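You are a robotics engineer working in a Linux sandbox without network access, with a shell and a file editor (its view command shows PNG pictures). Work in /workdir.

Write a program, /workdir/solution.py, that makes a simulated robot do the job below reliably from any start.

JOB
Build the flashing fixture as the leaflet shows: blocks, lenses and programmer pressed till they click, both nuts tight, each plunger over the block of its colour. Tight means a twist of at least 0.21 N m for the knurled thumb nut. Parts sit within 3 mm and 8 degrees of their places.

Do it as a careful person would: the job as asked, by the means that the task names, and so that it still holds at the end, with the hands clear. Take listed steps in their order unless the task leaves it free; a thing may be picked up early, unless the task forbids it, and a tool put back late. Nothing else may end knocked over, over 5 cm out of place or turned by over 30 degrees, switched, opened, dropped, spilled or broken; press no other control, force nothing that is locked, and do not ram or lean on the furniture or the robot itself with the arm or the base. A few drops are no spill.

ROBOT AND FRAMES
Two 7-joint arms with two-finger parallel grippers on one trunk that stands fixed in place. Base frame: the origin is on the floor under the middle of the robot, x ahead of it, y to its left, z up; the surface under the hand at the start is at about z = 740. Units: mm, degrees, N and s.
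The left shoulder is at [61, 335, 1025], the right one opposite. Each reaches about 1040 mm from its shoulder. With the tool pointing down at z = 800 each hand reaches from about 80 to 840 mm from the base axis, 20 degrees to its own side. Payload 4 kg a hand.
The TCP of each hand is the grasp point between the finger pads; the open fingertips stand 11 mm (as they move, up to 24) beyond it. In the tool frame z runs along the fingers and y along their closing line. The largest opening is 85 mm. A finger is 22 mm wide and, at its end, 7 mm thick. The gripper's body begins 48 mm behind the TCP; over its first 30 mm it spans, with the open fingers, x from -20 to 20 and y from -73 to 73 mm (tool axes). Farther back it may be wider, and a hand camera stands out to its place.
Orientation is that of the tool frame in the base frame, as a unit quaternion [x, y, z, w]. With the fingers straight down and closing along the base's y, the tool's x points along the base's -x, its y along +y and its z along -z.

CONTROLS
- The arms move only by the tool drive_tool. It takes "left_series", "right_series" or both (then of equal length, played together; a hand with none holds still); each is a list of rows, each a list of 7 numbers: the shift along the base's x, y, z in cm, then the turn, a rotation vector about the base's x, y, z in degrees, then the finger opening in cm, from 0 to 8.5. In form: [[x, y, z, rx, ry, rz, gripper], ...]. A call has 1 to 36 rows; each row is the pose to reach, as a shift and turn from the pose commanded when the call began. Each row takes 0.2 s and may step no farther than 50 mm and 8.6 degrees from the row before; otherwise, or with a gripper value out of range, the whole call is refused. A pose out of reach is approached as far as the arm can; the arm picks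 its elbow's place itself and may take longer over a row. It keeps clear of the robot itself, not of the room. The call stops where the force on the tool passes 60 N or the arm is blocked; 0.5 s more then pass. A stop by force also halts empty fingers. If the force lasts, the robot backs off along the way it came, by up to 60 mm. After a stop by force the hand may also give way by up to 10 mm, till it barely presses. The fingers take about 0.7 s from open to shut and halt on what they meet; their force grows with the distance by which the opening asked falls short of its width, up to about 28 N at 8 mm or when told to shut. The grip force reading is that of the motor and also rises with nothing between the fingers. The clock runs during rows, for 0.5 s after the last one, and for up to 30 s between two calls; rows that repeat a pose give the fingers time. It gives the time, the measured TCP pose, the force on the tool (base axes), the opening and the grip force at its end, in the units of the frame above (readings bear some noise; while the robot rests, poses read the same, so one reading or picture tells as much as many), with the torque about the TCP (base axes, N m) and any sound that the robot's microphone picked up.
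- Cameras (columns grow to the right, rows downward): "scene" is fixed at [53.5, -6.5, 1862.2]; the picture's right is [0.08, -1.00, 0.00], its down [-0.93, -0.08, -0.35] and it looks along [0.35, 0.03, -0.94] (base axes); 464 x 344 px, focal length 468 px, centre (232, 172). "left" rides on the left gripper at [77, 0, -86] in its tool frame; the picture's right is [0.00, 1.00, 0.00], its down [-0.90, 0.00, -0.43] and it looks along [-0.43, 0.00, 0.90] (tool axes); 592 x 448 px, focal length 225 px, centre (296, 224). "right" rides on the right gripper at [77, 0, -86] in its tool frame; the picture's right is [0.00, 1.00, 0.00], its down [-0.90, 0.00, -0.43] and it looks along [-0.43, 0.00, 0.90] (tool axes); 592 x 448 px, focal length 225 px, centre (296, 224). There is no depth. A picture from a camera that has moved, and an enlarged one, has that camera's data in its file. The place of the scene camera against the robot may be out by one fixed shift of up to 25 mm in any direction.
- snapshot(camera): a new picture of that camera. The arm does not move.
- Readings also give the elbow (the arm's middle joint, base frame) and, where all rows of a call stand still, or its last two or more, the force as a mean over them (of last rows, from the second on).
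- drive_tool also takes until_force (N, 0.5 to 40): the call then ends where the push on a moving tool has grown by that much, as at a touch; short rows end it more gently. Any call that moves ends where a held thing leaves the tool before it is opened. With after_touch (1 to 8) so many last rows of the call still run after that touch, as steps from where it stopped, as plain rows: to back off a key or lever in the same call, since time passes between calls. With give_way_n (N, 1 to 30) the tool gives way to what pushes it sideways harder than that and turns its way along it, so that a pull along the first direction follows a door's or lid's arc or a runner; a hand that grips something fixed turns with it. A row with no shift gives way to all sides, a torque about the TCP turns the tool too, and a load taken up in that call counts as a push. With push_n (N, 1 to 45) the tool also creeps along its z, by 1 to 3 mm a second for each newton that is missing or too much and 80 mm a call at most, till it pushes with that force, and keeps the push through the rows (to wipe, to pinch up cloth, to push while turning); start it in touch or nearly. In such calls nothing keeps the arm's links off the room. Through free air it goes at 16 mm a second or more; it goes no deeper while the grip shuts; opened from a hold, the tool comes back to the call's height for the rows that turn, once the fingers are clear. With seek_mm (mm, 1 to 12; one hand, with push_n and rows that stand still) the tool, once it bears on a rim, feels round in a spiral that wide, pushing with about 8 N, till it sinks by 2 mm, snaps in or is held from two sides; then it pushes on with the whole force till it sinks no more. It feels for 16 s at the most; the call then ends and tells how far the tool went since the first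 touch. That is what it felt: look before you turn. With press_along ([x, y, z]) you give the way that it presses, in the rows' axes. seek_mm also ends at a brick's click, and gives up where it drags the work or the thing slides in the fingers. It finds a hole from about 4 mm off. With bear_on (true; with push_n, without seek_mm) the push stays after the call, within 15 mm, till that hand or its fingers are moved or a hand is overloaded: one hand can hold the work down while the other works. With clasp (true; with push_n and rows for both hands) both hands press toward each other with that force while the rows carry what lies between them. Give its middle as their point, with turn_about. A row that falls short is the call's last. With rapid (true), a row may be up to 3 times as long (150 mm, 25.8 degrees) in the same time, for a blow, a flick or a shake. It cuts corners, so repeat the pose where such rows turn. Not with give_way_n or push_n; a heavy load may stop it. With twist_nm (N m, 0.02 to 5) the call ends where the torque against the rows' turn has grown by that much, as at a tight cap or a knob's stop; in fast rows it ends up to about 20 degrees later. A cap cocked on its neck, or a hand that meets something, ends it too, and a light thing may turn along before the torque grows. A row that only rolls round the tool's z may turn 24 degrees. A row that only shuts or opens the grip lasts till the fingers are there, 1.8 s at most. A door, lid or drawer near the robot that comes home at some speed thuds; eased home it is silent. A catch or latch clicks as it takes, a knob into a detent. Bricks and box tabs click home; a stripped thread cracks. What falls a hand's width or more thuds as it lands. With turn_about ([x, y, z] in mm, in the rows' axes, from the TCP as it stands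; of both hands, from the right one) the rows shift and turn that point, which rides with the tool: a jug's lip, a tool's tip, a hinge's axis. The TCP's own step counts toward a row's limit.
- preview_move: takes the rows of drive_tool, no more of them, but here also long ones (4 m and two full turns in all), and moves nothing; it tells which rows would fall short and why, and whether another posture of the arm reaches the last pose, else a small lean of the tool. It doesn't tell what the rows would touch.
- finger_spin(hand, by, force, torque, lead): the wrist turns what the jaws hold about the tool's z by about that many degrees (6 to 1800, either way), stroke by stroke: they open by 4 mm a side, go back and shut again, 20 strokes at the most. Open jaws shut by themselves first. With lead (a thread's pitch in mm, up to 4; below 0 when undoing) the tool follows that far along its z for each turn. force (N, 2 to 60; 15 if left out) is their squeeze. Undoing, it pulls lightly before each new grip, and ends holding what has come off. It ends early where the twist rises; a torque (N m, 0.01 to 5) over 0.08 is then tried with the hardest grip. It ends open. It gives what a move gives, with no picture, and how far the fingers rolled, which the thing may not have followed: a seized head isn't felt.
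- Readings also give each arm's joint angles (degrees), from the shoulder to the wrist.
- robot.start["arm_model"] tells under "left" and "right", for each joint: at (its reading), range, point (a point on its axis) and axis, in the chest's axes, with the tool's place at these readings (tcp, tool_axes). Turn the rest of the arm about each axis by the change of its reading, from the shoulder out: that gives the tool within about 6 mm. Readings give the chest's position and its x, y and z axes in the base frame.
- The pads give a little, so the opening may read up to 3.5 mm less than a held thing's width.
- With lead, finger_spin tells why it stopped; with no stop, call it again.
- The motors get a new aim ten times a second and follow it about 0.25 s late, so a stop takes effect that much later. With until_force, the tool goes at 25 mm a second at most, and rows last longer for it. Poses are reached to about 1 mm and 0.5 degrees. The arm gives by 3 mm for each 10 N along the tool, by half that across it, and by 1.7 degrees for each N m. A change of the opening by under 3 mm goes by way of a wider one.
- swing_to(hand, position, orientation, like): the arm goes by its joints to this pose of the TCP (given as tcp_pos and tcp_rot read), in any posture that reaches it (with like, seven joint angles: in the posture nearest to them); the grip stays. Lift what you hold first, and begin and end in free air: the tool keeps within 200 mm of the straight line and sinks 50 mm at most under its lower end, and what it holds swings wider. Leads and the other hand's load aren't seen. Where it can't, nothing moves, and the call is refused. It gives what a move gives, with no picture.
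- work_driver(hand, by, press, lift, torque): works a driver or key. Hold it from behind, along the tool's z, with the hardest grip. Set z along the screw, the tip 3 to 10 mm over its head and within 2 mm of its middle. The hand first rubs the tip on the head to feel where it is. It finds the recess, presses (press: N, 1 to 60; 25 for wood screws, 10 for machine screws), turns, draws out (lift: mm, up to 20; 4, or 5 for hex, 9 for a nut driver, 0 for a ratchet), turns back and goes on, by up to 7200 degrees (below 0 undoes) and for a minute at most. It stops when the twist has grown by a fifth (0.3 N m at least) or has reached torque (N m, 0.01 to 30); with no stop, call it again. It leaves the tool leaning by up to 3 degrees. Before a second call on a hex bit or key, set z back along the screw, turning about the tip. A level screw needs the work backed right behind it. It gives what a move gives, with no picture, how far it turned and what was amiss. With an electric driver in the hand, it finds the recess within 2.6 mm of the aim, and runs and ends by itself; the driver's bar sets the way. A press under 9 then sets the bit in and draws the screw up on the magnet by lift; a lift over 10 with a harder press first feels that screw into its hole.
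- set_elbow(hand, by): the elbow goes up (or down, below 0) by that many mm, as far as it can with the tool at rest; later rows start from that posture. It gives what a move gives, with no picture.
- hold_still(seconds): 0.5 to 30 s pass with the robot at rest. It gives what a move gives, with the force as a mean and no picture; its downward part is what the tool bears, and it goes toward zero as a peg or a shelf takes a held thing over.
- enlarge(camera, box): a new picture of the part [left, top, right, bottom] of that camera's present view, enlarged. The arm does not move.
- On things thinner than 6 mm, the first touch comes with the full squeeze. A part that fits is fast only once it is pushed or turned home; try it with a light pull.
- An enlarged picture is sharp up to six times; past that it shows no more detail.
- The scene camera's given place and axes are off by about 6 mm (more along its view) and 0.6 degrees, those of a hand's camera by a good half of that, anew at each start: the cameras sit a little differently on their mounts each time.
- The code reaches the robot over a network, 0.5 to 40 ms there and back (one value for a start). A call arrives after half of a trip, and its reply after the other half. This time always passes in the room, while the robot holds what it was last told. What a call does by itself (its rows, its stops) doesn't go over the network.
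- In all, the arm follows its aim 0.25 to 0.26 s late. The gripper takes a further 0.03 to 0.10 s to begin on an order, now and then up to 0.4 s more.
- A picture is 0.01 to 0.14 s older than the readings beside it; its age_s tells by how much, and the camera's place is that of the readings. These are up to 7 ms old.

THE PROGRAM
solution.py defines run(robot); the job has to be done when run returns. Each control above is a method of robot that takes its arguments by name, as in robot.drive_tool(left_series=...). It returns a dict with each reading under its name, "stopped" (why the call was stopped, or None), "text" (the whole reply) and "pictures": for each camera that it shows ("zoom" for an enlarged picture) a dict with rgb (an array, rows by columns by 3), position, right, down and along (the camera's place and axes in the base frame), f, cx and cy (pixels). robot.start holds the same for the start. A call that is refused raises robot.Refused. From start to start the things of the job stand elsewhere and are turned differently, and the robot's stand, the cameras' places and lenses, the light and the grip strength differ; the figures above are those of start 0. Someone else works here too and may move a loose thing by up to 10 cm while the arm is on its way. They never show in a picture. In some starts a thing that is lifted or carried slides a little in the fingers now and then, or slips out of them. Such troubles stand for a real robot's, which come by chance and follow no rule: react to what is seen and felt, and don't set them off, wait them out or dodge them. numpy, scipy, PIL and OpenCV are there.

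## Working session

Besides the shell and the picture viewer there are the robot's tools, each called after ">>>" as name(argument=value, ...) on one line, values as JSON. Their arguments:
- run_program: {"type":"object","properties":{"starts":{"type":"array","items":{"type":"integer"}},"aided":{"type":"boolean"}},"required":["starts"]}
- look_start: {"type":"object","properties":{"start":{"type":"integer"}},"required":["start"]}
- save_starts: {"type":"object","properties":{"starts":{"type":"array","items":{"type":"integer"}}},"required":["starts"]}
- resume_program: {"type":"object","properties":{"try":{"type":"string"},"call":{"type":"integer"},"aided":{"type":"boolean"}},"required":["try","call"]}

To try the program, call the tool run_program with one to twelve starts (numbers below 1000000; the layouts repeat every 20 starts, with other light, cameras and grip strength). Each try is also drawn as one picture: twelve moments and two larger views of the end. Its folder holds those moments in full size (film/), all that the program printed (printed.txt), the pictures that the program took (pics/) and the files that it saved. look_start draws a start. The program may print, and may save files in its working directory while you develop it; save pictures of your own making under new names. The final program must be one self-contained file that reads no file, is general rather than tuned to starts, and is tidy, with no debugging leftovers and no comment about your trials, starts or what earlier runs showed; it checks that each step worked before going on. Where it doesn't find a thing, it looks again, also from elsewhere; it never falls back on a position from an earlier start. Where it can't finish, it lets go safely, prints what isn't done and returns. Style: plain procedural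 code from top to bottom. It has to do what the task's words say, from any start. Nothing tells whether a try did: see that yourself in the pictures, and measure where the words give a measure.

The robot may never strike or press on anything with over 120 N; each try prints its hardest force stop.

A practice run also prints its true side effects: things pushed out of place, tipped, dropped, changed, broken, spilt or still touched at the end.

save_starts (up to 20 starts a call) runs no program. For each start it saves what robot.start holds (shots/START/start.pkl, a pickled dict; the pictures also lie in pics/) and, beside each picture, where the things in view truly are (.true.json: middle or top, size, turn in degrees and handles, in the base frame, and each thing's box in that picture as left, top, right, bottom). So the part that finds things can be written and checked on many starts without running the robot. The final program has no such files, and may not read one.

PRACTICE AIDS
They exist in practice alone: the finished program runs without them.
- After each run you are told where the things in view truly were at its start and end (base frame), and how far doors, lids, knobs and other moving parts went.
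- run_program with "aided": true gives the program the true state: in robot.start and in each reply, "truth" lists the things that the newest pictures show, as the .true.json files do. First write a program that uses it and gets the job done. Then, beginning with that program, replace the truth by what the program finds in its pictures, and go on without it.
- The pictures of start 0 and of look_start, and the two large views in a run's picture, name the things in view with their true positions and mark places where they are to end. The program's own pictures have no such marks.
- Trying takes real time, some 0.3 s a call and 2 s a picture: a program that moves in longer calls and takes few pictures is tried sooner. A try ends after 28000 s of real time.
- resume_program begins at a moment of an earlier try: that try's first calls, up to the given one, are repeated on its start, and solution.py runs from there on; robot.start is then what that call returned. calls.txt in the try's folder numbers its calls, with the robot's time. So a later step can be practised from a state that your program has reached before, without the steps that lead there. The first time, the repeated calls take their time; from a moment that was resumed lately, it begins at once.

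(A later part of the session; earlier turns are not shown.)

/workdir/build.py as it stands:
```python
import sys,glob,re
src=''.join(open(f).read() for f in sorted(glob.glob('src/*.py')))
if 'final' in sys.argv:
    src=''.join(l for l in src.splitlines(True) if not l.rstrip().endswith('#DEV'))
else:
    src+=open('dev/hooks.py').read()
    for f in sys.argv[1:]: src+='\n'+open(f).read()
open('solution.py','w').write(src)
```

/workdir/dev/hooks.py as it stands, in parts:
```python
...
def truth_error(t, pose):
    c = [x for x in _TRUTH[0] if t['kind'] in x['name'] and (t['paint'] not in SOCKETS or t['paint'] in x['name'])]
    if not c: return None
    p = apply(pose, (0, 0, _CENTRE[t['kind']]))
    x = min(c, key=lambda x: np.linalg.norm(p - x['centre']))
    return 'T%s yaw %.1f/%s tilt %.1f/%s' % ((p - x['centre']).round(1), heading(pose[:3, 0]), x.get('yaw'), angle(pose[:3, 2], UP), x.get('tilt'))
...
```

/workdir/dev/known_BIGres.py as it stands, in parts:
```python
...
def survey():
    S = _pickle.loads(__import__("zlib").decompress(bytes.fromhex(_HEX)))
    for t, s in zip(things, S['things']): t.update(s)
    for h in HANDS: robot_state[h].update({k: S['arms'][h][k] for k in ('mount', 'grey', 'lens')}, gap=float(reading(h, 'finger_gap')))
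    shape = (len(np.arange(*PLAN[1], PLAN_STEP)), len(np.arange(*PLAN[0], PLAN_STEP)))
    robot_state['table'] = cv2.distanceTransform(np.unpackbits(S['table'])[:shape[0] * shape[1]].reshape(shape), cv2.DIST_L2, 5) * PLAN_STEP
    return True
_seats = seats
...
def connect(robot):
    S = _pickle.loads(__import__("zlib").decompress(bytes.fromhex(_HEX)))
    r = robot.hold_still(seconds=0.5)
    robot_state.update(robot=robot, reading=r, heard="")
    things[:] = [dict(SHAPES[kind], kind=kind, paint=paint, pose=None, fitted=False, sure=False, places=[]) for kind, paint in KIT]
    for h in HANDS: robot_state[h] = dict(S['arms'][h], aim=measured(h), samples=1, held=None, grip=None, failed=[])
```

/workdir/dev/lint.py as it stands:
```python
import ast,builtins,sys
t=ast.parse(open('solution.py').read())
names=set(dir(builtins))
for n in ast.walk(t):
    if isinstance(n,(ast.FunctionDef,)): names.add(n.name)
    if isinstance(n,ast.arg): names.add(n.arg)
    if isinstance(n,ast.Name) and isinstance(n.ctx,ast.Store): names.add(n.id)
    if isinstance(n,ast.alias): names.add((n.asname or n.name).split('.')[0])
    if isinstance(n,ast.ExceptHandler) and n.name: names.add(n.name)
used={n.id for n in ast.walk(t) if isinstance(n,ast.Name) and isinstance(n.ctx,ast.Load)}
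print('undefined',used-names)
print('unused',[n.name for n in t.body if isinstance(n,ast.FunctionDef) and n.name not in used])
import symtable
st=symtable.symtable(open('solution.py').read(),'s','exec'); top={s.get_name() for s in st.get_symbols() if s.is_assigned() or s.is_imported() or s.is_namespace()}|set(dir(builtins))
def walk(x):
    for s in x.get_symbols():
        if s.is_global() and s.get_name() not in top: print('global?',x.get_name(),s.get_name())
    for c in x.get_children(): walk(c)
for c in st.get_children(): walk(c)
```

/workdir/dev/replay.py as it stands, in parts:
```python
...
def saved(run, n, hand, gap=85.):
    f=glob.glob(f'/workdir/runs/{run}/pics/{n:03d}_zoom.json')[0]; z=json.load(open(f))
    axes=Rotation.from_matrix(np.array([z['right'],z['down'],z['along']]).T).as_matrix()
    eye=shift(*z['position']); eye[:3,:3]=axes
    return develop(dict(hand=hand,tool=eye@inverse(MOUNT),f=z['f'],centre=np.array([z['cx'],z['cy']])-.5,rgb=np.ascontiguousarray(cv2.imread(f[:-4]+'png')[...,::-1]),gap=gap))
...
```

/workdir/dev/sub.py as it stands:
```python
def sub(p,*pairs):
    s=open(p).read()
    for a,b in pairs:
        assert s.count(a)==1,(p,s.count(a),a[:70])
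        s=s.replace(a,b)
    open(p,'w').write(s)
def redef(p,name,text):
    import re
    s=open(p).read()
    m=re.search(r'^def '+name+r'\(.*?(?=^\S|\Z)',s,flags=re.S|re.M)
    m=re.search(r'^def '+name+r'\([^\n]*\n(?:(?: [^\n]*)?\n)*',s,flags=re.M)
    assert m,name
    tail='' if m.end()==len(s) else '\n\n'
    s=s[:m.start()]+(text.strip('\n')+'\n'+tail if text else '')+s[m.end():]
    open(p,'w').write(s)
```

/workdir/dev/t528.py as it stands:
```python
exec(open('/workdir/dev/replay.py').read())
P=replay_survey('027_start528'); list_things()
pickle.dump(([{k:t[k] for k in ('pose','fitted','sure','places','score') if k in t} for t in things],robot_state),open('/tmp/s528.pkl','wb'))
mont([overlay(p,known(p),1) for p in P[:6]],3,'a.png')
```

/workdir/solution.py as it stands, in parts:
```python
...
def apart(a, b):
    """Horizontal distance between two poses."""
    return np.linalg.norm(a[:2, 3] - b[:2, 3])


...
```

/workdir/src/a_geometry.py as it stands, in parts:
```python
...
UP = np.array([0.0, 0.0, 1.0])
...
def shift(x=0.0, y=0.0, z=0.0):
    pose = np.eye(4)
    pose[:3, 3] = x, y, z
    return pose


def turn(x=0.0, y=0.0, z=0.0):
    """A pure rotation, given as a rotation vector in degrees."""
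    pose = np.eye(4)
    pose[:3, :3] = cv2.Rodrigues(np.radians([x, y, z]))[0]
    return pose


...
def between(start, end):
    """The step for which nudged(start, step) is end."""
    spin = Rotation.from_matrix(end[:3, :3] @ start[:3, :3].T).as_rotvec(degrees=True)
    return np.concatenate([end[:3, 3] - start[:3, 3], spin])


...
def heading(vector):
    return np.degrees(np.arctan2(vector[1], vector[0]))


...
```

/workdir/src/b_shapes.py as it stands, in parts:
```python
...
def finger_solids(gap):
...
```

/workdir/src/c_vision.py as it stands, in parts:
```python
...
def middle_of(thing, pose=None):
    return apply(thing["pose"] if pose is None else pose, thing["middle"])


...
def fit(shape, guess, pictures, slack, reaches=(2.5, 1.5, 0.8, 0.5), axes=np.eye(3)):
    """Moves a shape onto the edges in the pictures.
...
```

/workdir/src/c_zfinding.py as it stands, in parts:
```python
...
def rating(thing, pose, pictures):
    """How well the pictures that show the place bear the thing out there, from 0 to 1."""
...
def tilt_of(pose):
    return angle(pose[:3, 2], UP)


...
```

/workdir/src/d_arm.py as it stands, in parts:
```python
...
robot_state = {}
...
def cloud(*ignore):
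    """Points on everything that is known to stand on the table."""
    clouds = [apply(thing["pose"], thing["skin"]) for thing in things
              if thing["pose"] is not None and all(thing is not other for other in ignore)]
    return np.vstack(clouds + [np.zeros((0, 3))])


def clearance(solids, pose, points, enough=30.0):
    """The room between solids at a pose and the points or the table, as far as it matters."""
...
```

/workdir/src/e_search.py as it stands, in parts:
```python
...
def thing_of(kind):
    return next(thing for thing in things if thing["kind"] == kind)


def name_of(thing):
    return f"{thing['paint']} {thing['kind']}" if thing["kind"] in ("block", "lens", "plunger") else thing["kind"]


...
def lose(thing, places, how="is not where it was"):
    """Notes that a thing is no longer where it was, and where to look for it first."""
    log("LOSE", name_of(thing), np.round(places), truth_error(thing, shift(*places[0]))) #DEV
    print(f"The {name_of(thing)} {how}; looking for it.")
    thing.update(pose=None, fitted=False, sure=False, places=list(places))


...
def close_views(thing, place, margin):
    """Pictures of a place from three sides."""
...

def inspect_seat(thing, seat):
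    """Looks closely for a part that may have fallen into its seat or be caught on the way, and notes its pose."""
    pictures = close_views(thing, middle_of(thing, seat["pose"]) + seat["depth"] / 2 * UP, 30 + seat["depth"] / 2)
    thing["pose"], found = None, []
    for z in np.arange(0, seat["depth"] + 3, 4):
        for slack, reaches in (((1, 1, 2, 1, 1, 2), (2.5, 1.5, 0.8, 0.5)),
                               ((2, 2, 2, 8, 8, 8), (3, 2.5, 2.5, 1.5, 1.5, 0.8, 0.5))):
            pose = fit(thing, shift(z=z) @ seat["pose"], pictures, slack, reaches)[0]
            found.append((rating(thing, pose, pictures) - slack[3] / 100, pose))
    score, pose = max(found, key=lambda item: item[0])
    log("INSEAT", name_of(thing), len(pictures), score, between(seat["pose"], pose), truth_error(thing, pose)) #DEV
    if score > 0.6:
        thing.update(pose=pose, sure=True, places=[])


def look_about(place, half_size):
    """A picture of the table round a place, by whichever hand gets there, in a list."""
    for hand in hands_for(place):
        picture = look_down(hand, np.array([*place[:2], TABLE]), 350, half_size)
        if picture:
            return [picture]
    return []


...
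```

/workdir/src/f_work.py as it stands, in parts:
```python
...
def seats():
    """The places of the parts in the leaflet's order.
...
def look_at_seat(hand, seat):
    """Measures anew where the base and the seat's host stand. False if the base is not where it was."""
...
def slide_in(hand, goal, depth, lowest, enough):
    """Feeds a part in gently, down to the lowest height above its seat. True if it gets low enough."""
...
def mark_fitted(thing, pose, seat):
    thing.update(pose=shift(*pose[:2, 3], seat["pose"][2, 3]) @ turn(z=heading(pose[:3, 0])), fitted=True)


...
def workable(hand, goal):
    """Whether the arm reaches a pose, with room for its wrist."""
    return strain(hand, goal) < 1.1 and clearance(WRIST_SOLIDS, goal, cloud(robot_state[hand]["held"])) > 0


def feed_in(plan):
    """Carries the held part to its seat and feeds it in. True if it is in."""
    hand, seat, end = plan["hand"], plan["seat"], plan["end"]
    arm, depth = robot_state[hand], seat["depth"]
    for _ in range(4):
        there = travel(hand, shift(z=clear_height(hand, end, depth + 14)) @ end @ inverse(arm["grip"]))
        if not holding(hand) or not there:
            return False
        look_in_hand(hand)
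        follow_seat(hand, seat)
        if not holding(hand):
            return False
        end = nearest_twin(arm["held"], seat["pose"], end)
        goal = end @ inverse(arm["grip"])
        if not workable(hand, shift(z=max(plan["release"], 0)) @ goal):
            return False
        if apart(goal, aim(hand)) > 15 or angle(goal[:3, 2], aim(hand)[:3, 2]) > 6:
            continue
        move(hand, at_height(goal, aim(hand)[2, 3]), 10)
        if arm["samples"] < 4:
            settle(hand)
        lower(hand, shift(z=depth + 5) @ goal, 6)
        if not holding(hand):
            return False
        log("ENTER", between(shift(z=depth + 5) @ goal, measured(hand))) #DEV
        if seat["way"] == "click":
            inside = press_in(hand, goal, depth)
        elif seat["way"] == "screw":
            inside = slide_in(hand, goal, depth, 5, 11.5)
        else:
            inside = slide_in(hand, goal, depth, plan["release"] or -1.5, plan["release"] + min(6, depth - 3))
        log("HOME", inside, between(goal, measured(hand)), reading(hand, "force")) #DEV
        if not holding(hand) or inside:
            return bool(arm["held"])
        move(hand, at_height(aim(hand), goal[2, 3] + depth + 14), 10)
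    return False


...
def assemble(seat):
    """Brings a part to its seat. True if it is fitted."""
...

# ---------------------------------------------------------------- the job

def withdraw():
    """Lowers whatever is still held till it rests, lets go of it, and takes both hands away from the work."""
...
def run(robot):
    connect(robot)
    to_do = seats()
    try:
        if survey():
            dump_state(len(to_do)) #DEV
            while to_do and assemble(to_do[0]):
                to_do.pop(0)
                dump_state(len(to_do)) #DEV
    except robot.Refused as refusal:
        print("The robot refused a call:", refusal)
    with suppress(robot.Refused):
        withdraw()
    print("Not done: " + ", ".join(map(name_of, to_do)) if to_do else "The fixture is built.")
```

View /workdir/b.png

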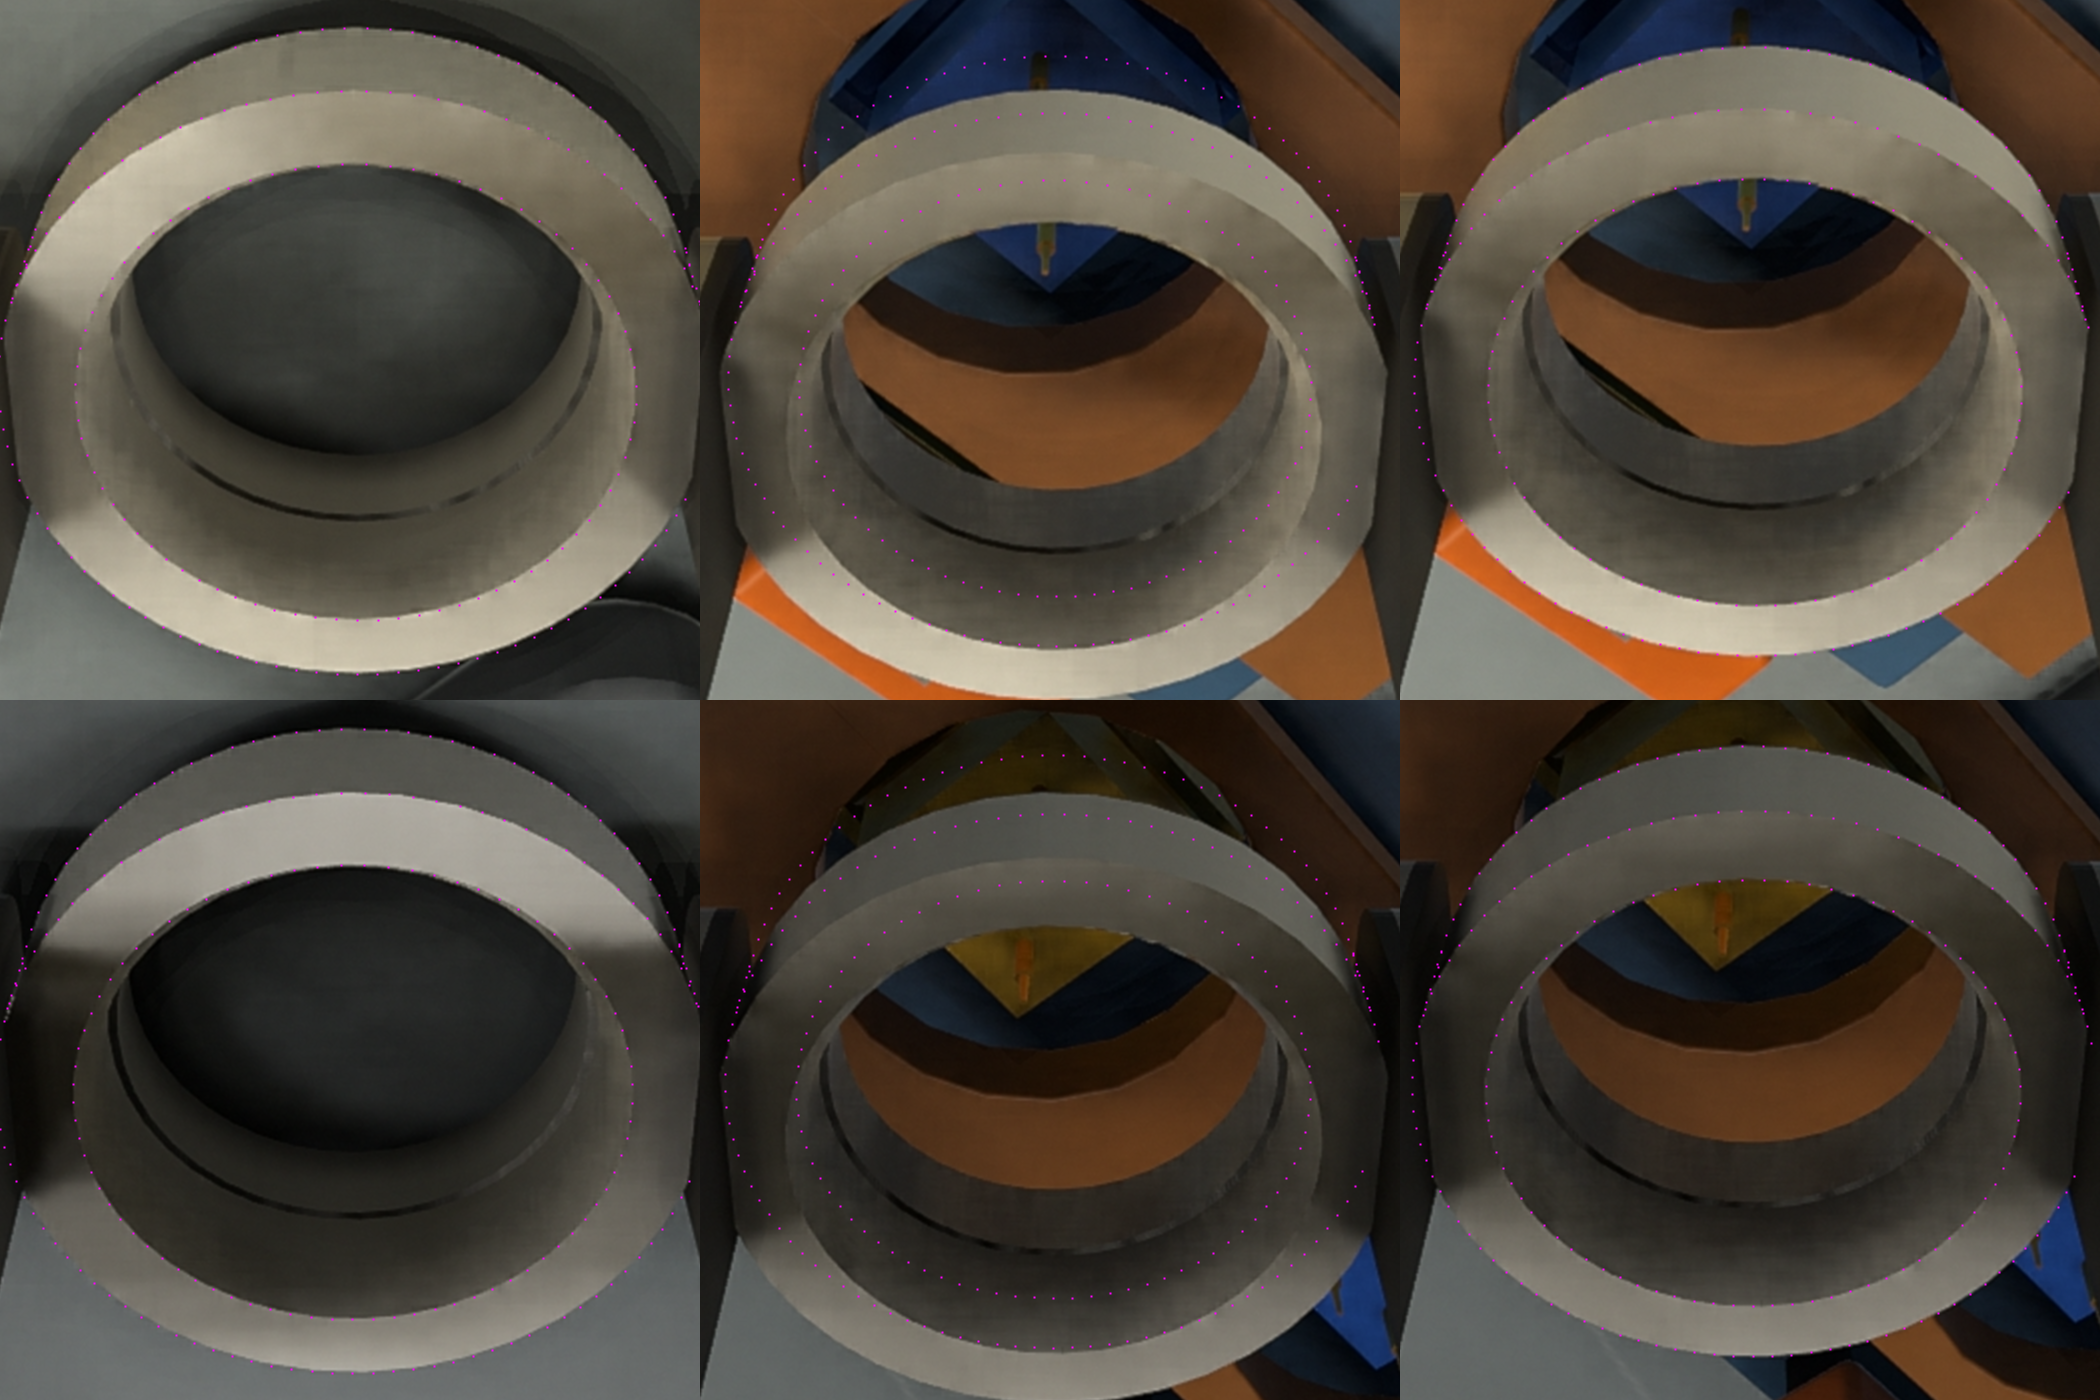

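```bash
cd /workdir; export OMP_NUM_THREADS=1 OPENBLAS_NUM_THREADS=1
python3 - <<'E'
exec(open('dev/sub.py').read())
s=open('src/e_search.py').read()
a=s.index('def inspect_seat'); b=s.index('def look_about')
s=s[:a]+'''def sighting_in_seat(thing, seat, pictures):
    """The best rating of a part in its seat or caught on the way there, level or askew, and its pose."""
    found = []
    for z in np.arange(0, seat["depth"] + 3, 4):
        for slack, reaches in (((1, 1, 2, 1, 1, 2), (2.5, 1.5, 0.8, 0.5)),
                               ((2, 2, 2, 8, 8, 8), (3, 2.5, 2.5, 1.5, 1.5, 0.8, 0.5))):
            pose = fit(thing, shift(z=z) @ seat["pose"], pictures, slack, reaches)[0]
            found.append((rating(thing, pose, pictures) - slack[3] / 100, pose))
    score, pose = max(found, key=lambda item: item[0])
    log("INSEAT", name_of(thing), len(pictures), score, between(seat["pose"], pose), truth_error(thing, pose)) #DEV
    return score, pose


def inspect_seat(thing, seat):
    """Looks closely for a part that may have fallen into its seat or be caught on the way, and notes its pose."""
    pictures = close_views(thing, middle_of(thing, seat["pose"]) + seat["depth"] / 2 * UP, 30 + seat["depth"] / 2)
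    thing["pose"] = None
    score, pose = sighting_in_seat(thing, seat, pictures)
    if score > 0.6:
        thing.update(pose=pose, sure=True, places=[])


'''+s[b:]
open('src/e_search.py','w').write(s)
sub('src/f_work.py',
('''    thing.update(pose=shift(*pose[:2, 3], seat["pose"][2, 3]) @ turn(z=heading(pose[:3, 0])), fitted=True)
''','''    thing.update(pose=shift(*pose[:2, 3], seat["pose"][2, 3]) @ turn(z=heading(pose[:3, 0])), fitted=True, seat=seat)
'''),
('''def feed_in(plan):''','''def release_height(hand, goal, planned):
    """The height above the goal at which to let go: as planned, or higher if the fingers have no room there."""
    fingers, points = finger_solids(robot_state[hand]["width"]), cloud(robot_state[hand]["held"])
    return next((z for z in planned + np.arange(12) if clearance(fingers, shift(z=z) @ goal, points, 1.5) > 0), planned)


def feed_in(plan):'''),
('''        if not workable(hand, shift(z=max(plan["release"], 0)) @ goal):
            return False
''','''        release = release_height(hand, goal, plan["release"]) if seat["way"] == "slide" else 0
        log("RELEASE", plan["release"], release) #DEV
        if release > depth - 5 or not workable(hand, shift(z=release) @ goal):
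            return False
'''),
('''            inside = slide_in(hand, goal, depth, plan["release"] or -1.5, plan["release"] + min(6, depth - 3))
''','''            inside = slide_in(hand, goal, depth, release or -1.5, min(release + 6, depth - 3))
'''),
('''# ---------------------------------------------------------------- the job
''','''def shaken_rings():
    """Looks once more at the rings, which lie loose in a plate that can rock. Gives the seats to be filled anew."""
    rings = [thing for thing in things if thing["kind"] == "ring"]
    pictures = close_views(rings[0], middle_of(thing_of("plate")) + 15 * UP, 70)
    for ring in rings if pictures else ():
        seat = ring["seat"]
        seat["pose"] = seat["host"]["pose"] @ seat["place"]
        score, pose = sighting_in_seat(ring, seat, pictures)
        if score < 0.3:
            lose(ring, [seat["pose"][:3, 3]], "is not in its seat")
        elif score > 0.5 and (tilt_of(pose) > 5 or pose[2, 3] - seat["pose"][2, 3] > 2.5):
            print("A ring sits askew; setting it anew.")
            ring.update(pose=pose, fitted=False, sure=True)
    return [ring["seat"] for ring in rings if not ring["fitted"]]


# ---------------------------------------------------------------- the job
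'''),
('''    to_do = seats()
''','''    to_do, reviews = seats(), 0
'''),
('''                to_do.pop(0)
''','''                if to_do.pop(0)["kind"] == "ring" and to_do[0]["kind"] != "ring" and reviews < 3:
                    to_do, reviews = shaken_rings() + to_do, reviews + 1
'''))
E
cat > dev/t520e.py <<'E'
exec(open('/workdir/dev/t520b.py').read().split("ring=thing_of")[0])
def log(*a): print('   ',*a)
ring=thing_of('ring')
S=[s for s in seats() if s['kind']=='ring']
for s in S: s['pose']=s['host']['pose']@s['place']
for ns in ((364,383),(493,502)):
    P=[saved(R,n,'right',47 if n<400 else 20) for n in ns]
    for s in S[:2]: sighting_in_seat(ring,s,P)
robot_state['right'].update(held=ring,width=48)
for slid in (0,-1,-2,-3,-4,-5.5):
    grip=shift(0,0,29.6+slid)@turn(y=180)
    t=time.time(); print(slid,[release_height('right',S[2]['pose']@turn(z=a)@inverse(grip),0.) for a in (0,30,45,60,90)],time.time()-t)
E
python3 dev/t520e.py; grep -n "def distance_to" -A14 src/a_geometry.py; grep -h "^JOB ring" runs/02*/log.txt | awk '{print $6,$7,$8,$9,$10,$11,$12,$13}' | sort | uniq -c | sort -rn | head
```

```text
    INSEAT ring 2 0.571816837818816 [ 0.12 -0.3  -0.24  0.26 -0.01 -0.  ] None
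    INSEAT ring 2 0.5259400513296721 [-0.59 -0.3   0.06  0.15 -0.01 -0.  ] None
    INSEAT ring 2 0.7117915084819771 [-4.38 -2.03  2.79  0.04 14.21  0.01] None
    INSEAT ring 2 0.9643542012029409 [ 0.87  0.16  2.7  -0.1   0.51  0.  ] None
0 [np.float64(0.0), np.float64(0.0), np.float64(0.0), np.float64(0.0), 0.0] 0.03714323043823242
-1 [np.float64(0.0), np.float64(0.0), np.float64(0.0), np.float64(0.0), 0.0] 0.037084341049194336
-2 [np.float64(1.0), np.float64(1.0), np.float64(1.0), np.float64(1.0), 0.0] 0.04562067985534668
-3 [np.float64(2.0), np.float64(2.0), np.float64(2.0), np.float64(2.0), 0.0] 0.05525326728820801
-4 [np.float64(3.0), np.float64(3.0), np.float64(3.0), np.float64(3.0), 0.0] 0.06372642517089844
-5.5 [np.float64(4.0), np.float64(4.0), np.float64(4.0), np.float64(4.0), 0.0] 0.07439398765563965
75:def distance_to(solids, points):
76-    """Distance of each point from the nearest solid; negative inside."""
77-    nearest = np.full(len(points), np.inf)
78-    for solid in solids:
79-        d = np.abs(points - solid[:3])
80-        if solid[6]:
81-            d = np.column_stack([np.hypot(d[:, 0], d[:, 1]) - solid[3], d[:, 2] - solid[5]])
82-        else:
83-            d = d - solid[3:6]
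84-        outside = np.maximum(d, 0)
85-        nearest = np.minimum(nearest, np.sqrt((outside * outside).sum(1)) + np.minimum(d.max(1), 0))
86-    return nearest
87-
88-
89-def hidden_by(solids, eye, points, margin=-0.2):
     64 0.0 [ 0. 0. 30.12 -0. -180. -0.
      4 0.0 [ -3.43 0. 31.26 0. 168. 0.
      1 0.0 [-2.5 0. 15.12 0. 90. 0. ]
      1 0.0 [ -7.32 0. 31.56 0. 156. 0.
```

```bash
cd /workdir; export OMP_NUM_THREADS=1 OPENBLAS_NUM_THREADS=1
sed -i 's/pose\[2, 3\] - seat\["pose"\]\[2, 3\] > 2.5):/pose[2, 3] - seat["pose"][2, 3] > 4.5):/' src/f_work.py; grep -n "> 4.5" src/f_work.py
python3 dev/mkres.py 027_start520 /tmp/s520.pkl 12 13 "(0,0)" >/dev/null
cat > dev/review.py <<'E'
def run(robot):
    connect(robot); survey()
    S=[s for s in _seats() if s['kind']=='ring']
    for s in S:
        s['pose']=s['host']['pose']@s['place']
        min([t for t in things if t['kind']=='ring'],key=lambda t:apart(t['pose'],s['pose']))['seat']=s
    look_at_seat('left',S[2])
    for k in range(3):
        todo=shaken_rings(); print(len(todo))
        if not todo: break
        for s in todo: print(assemble(s))
    withdraw()
E
python3 build.py dev/known_BIGres.py dev/review.py; python3 -c "import ast;ast.parse(open('solution.py').read())"; sed -n 429,432p runs/027_start520/calls.txt
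```

```text
565:        elif score > 0.5 and (tilt_of(pose) > 5 or pose[2, 3] - seat["pose"][2, 3] > 4.5):
429 915.5 s drive_tool
430 916.5 s hold_still
431 916.6 s enlarge
432 924.4 s drive_tool
```

>>> resume_program(try="027_start520", call=431)

```text
start 520: the program ran to its end; ended at 1062 s after 73 calls; force stops 0; side effects: none; picture: runs/029_start520/film.png
truly, at the start (base frame, mm): blue fixture base middle [440.0, 30.0, 798.0], turned -90.0 degrees; brown nest plate middle [405.0, 387.0, 760.0], turned 0.0 degrees; silver bridge bar middle [405.0, 317.0, 761.0], turned 0.0 degrees; short brass bush middle [380.0, 495.0, 748.0], turned 174.0 degrees; long black sleeve middle [227.0, 119.0, 760.0], turned 140.0 degrees; short brass bush middle [292.0, 112.0, 748.0], turned 152.0 degrees; long black sleeve middle [289.0, 66.0, 760.0], turned 140.0 degrees; white nest ring middle [297.0, -96.0, 748.0], turned -105.0 degrees; red plunger middle [349.0, -319.0, 752.0], turned 75.0 degrees; white nest ring middle [562.0, -113.0, 748.0], turned 82.0 degrees; yellow plunger middle [537.0, -46.0, 748.0], turned 24.0 degrees; white nest ring middle [592.0, -360.0, 748.0], turned -139.0 degrees; blue plunger middle [260.0, -315.0, 756.0], turned 42.0 degrees; knurled thumb nut middle [232.0, -380.0, 747.0], turned -69.0 degrees; knurled thumb nut middle [270.0, -456.0, 747.0], turned -136.0 degrees; red probe block middle [344.0, -207.0, 756.0], turned 68.0 degrees
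truly, at the end (base frame, mm): blue fixture base middle [440.0, 30.0, 798.0], turned -90.0 degrees; brown nest plate middle [439.0, 30.0, 784.0], turned -90.0 degrees; silver bridge bar middle [405.0, 317.0, 761.0], turned 0.0 degrees; long black sleeve middle [227.0, 119.0, 760.0], turned 140.0 degrees; long black sleeve middle [289.0, 66.0, 760.0], turned 140.0 degrees; white nest ring middle [438.0, 30.0, 789.0], turned -79.0 degrees; red plunger middle [349.0, -319.0, 752.0], turned 75.0 degrees; white nest ring middle [439.0, -31.0, 789.0], turned 66.0 degrees; yellow plunger middle [537.0, -46.0, 748.0], turned 24.0 degrees; white nest ring middle [439.0, 93.0, 789.0], turned -47.0 degrees; blue plunger middle [260.0, -315.0, 756.0], turned 42.0 degrees; knurled thumb nut middle [232.0, -380.0, 747.0], turned -69.0 degrees; knurled thumb nut middle [270.0, -456.0, 747.0], turned -136.0 degrees; red probe block middle [440.0, 92.0, 777.0], turned 90.0 degrees; yellow probe block middle [440.0, 30.0, 777.0], turned -90.0 degrees; blue probe block middle [440.0, -32.0, 777.0], turned 90.0 degrees
A ring sits askew; setting it anew.
1
True
0
```

```bash
cd /workdir; grep -E "^(INSEAT|JOB|GRIP|PICK|RELEASE|FEED|HOME|END|SLID|SEEK|HAND)" runs/029_start520/log.txt | cut -c1-170; python3 build.py final; python3 dev/lint.py; awk 'length>120' solution.py | wc -l; grep -c "DEV\|log(" solution.py; cp solution.py dev/final_v3.py; diff dev/final_v2.py solution.py
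```

```text
INSEAT ring 3 0.7664803960486387 [-1.08  0.27  0.35 -0.27  0.05  0.  ] None
INSEAT ring 3 0.7194108115457124 [-0.7   4.89  3.43 13.26  0.15 -0.05] None
INSEAT ring 3 0.7961093016642132 [-0.97  1.2   0.19  0.17 -0.01 -0.  ] None
JOB ring slide left 2.2 0.0 [   0.      0.     30.12   -0.   -180.     -0.  ]
PICK ring [ 0.36 -0.12 -0.22 -0.08 -0.    0.74] 0.9788752541595178 None
GRIP ring [ 0.31 -0.48 -0.02  0.01  0.01  0.  ] 0.913445770740509
HAND ring [ 0.    0.01 -3.26] 0.726793646812439 None
SLID [ 0.64 -0.03 -3.82 -0.01 -0.37 -0.  ] 0.8695230357835886 None
RELEASE 0.0 2.0
HAND ring [ 0.    0.01 -0.01] 0.9076237082481384 None
JOB ring slide right 1.8 0.0 [   0.      0.     30.12   -0.   -180.     -0.  ]
PICK ring [ 0.01 -0.63 -0.02 -0.    0.    0.01] 0.9704631399113108 None
GRIP ring [-0.36  1.04 -0.11 -0.01 -0.05 -0.  ] 0.953445553779602
HAND ring [ 0.    0.02 -0.03] 0.9556044936180115 None
RELEASE 0.0 0.0
FEED -0.13180752071139068 [-0.1 -1.   3.7]
HOME True [ 0.62  0.86 -0.13 -0.19  0.16  0.18] [-0.1 -1.   3.7]
END ring [ 0.43  0.93 -0.34] [0.96 0.95 0.41 0.4 ] None
INSEAT ring 3 0.8014997821111057 [-0.24  0.9   0.28  0.01  0.02 -0.  ] None
INSEAT ring 3 0.691204205452937 [ 0.41  1.72  0.36 -0.3   0.12  0.  ] None
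INSEAT ring 3 0.8700684856355373 [ 0.16  1.56  0.32 -0.13  0.06  0.  ] None
undefined set()
unused ['run']
0
1
505a506,510
> def visibility(thing, pose, pictures):
>     """1 if a picture shows half of a thing's edges or more; less if none does."""
>     return min(1.0, max([support(thing, pose, picture)[1] for picture in pictures] + [0]) / 0.5)
> 
> 
628a634,635
>                 if "holds" in thing:
>                     score *= visibility(thing, pose, views) * (not crowded(thing, pose))
782c789
<     factor *= min(1.0, max([support(thing, pose, picture)[1] for picture in pictures] + [0]) / 0.5)
---
>     factor *= visibility(thing, pose, pictures)
1508,1511c1515,1517
< def inspect_seat(thing, seat):
<     """Looks closely for a part that may have fallen into its seat or be caught on the way, and notes its pose."""
<     pictures = close_views(thing, middle_of(thing, seat["pose"]) + seat["depth"] / 2 * UP, 30 + seat["depth"] / 2)
<     thing["pose"], found = None, []
---
> def sighting_in_seat(thing, seat, pictures):
>     """The best rating of a part in its seat or caught on the way there, level or askew, and its pose."""
>     found = []
1517a1524,1531
>     return score, pose
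> 
> 
> def inspect_seat(thing, seat):
>     """Looks closely for a part that may have fallen into its seat or be caught on the way, and notes its pose."""
>     pictures = close_views(thing, middle_of(thing, seat["pose"]) + seat["depth"] / 2 * UP, 30 + seat["depth"] / 2)
>     thing["pose"] = None
>     score, pose = sighting_in_seat(thing, seat, pictures)
1969c1983
<     thing.update(pose=shift(*pose[:2, 3], seat["pose"][2, 3]) @ turn(z=heading(pose[:3, 0])), fitted=True)
---
>     thing.update(pose=shift(*pose[:2, 3], seat["pose"][2, 3]) @ turn(z=heading(pose[:3, 0])), fitted=True, seat=seat)
1988a2003,2008
> def release_height(hand, goal, planned):
>     """The height above the goal at which to let go: as planned, or higher if the fingers have no room there."""
>     fingers, points = finger_solids(robot_state[hand]["width"]), cloud(robot_state[hand]["held"])
>     return next((z for z in planned + np.arange(12) if clearance(fingers, shift(z=z) @ goal, points, 1.5) > 0), planned)
> 
> 
2003c2023,2024
<         if not workable(hand, shift(z=max(plan["release"], 0)) @ goal):
---
>         release = release_height(hand, goal, plan["release"]) if seat["way"] == "slide" else 0
>         if release > depth - 5 or not workable(hand, shift(z=release) @ goal):
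2018c2039
<             inside = slide_in(hand, goal, depth, plan["release"] or -1.5, plan["release"] + min(6, depth - 3))
---
>             inside = slide_in(hand, goal, depth, release or -1.5, min(release + 6, depth - 3))
2099c2120
<                 thing["sure"] = False
---
>                 thing.update(sure=False, pose=thing["pose"] if doubts < 3 else None)
2117a2139,2154
> def shaken_rings():
>     """Looks once more at the rings, which lie loose in a plate that can rock. Gives the seats to be filled anew."""
>     rings = [thing for thing in things if thing["kind"] == "ring"]
>     pictures = close_views(rings[0], middle_of(thing_of("plate")) + 15 * UP, 70)
>     for ring in rings if pictures else ():
>         seat = ring["seat"]
>         seat["pose"] = seat["host"]["pose"] @ seat["place"]
>         score, pose = sighting_in_seat(ring, seat, pictures)
>         if score < 0.3:
>             lose(ring, [seat["pose"][:3, 3]], "is not in its seat")
>         elif score > 0.5 and (tilt_of(pose) > 5 or pose[2, 3] - seat["pose"][2, 3] > 4.5):
>             print("A ring sits askew; setting it anew.")
>             ring.update(pose=pose, fitted=False, sure=True)
>     return [ring["seat"] for ring in rings if not ring["fitted"]]
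> 
> 
2132c2169
<     to_do = seats()
---
>     to_do, reviews = seats(), 0
2136c2173,2174
<                 to_do.pop(0)
---
>                 if to_do.pop(0)["kind"] == "ring" and to_do[0]["kind"] != "ring" and reviews < 3:
>                     to_do, reviews = shaken_rings() + to_do, reviews + 1
```

```bash
cd /workdir; export OMP_NUM_THREADS=1 OPENBLAS_NUM_THREADS=1; python3 dev/t528.py | head -6
cmp solution.py dev/final_v3.py
```

```text
base (array([490.5, 130.3, 739.7]), np.float64(-90.0), np.float64(0.2), np.float64(1.15), np.True_)
rail tray (array([457.8, 415.1, 739.9]), np.float64(-0.0), np.float64(0.0), np.float64(0.73), np.True_)
rack tray (array([ 457.4, -164.8,  739.9]), np.float64(-0.0), np.float64(0.0), np.float64(0.91), np.True_)
leaflet (array([789.6, 236.2, 740. ]), np.float64(-8.5), np.float64(0.0), np.float64(0.57), np.False_)
plate (array([457.9, 477.2, 755.6]), np.float64(-0.1), np.float64(0.0), np.float64(1.0), np.True_)
bar (array([457.7, 407.1, 755.8]), np.float64(-0.1), np.float64(0.0), np.float64(0.71), np.True_)
```

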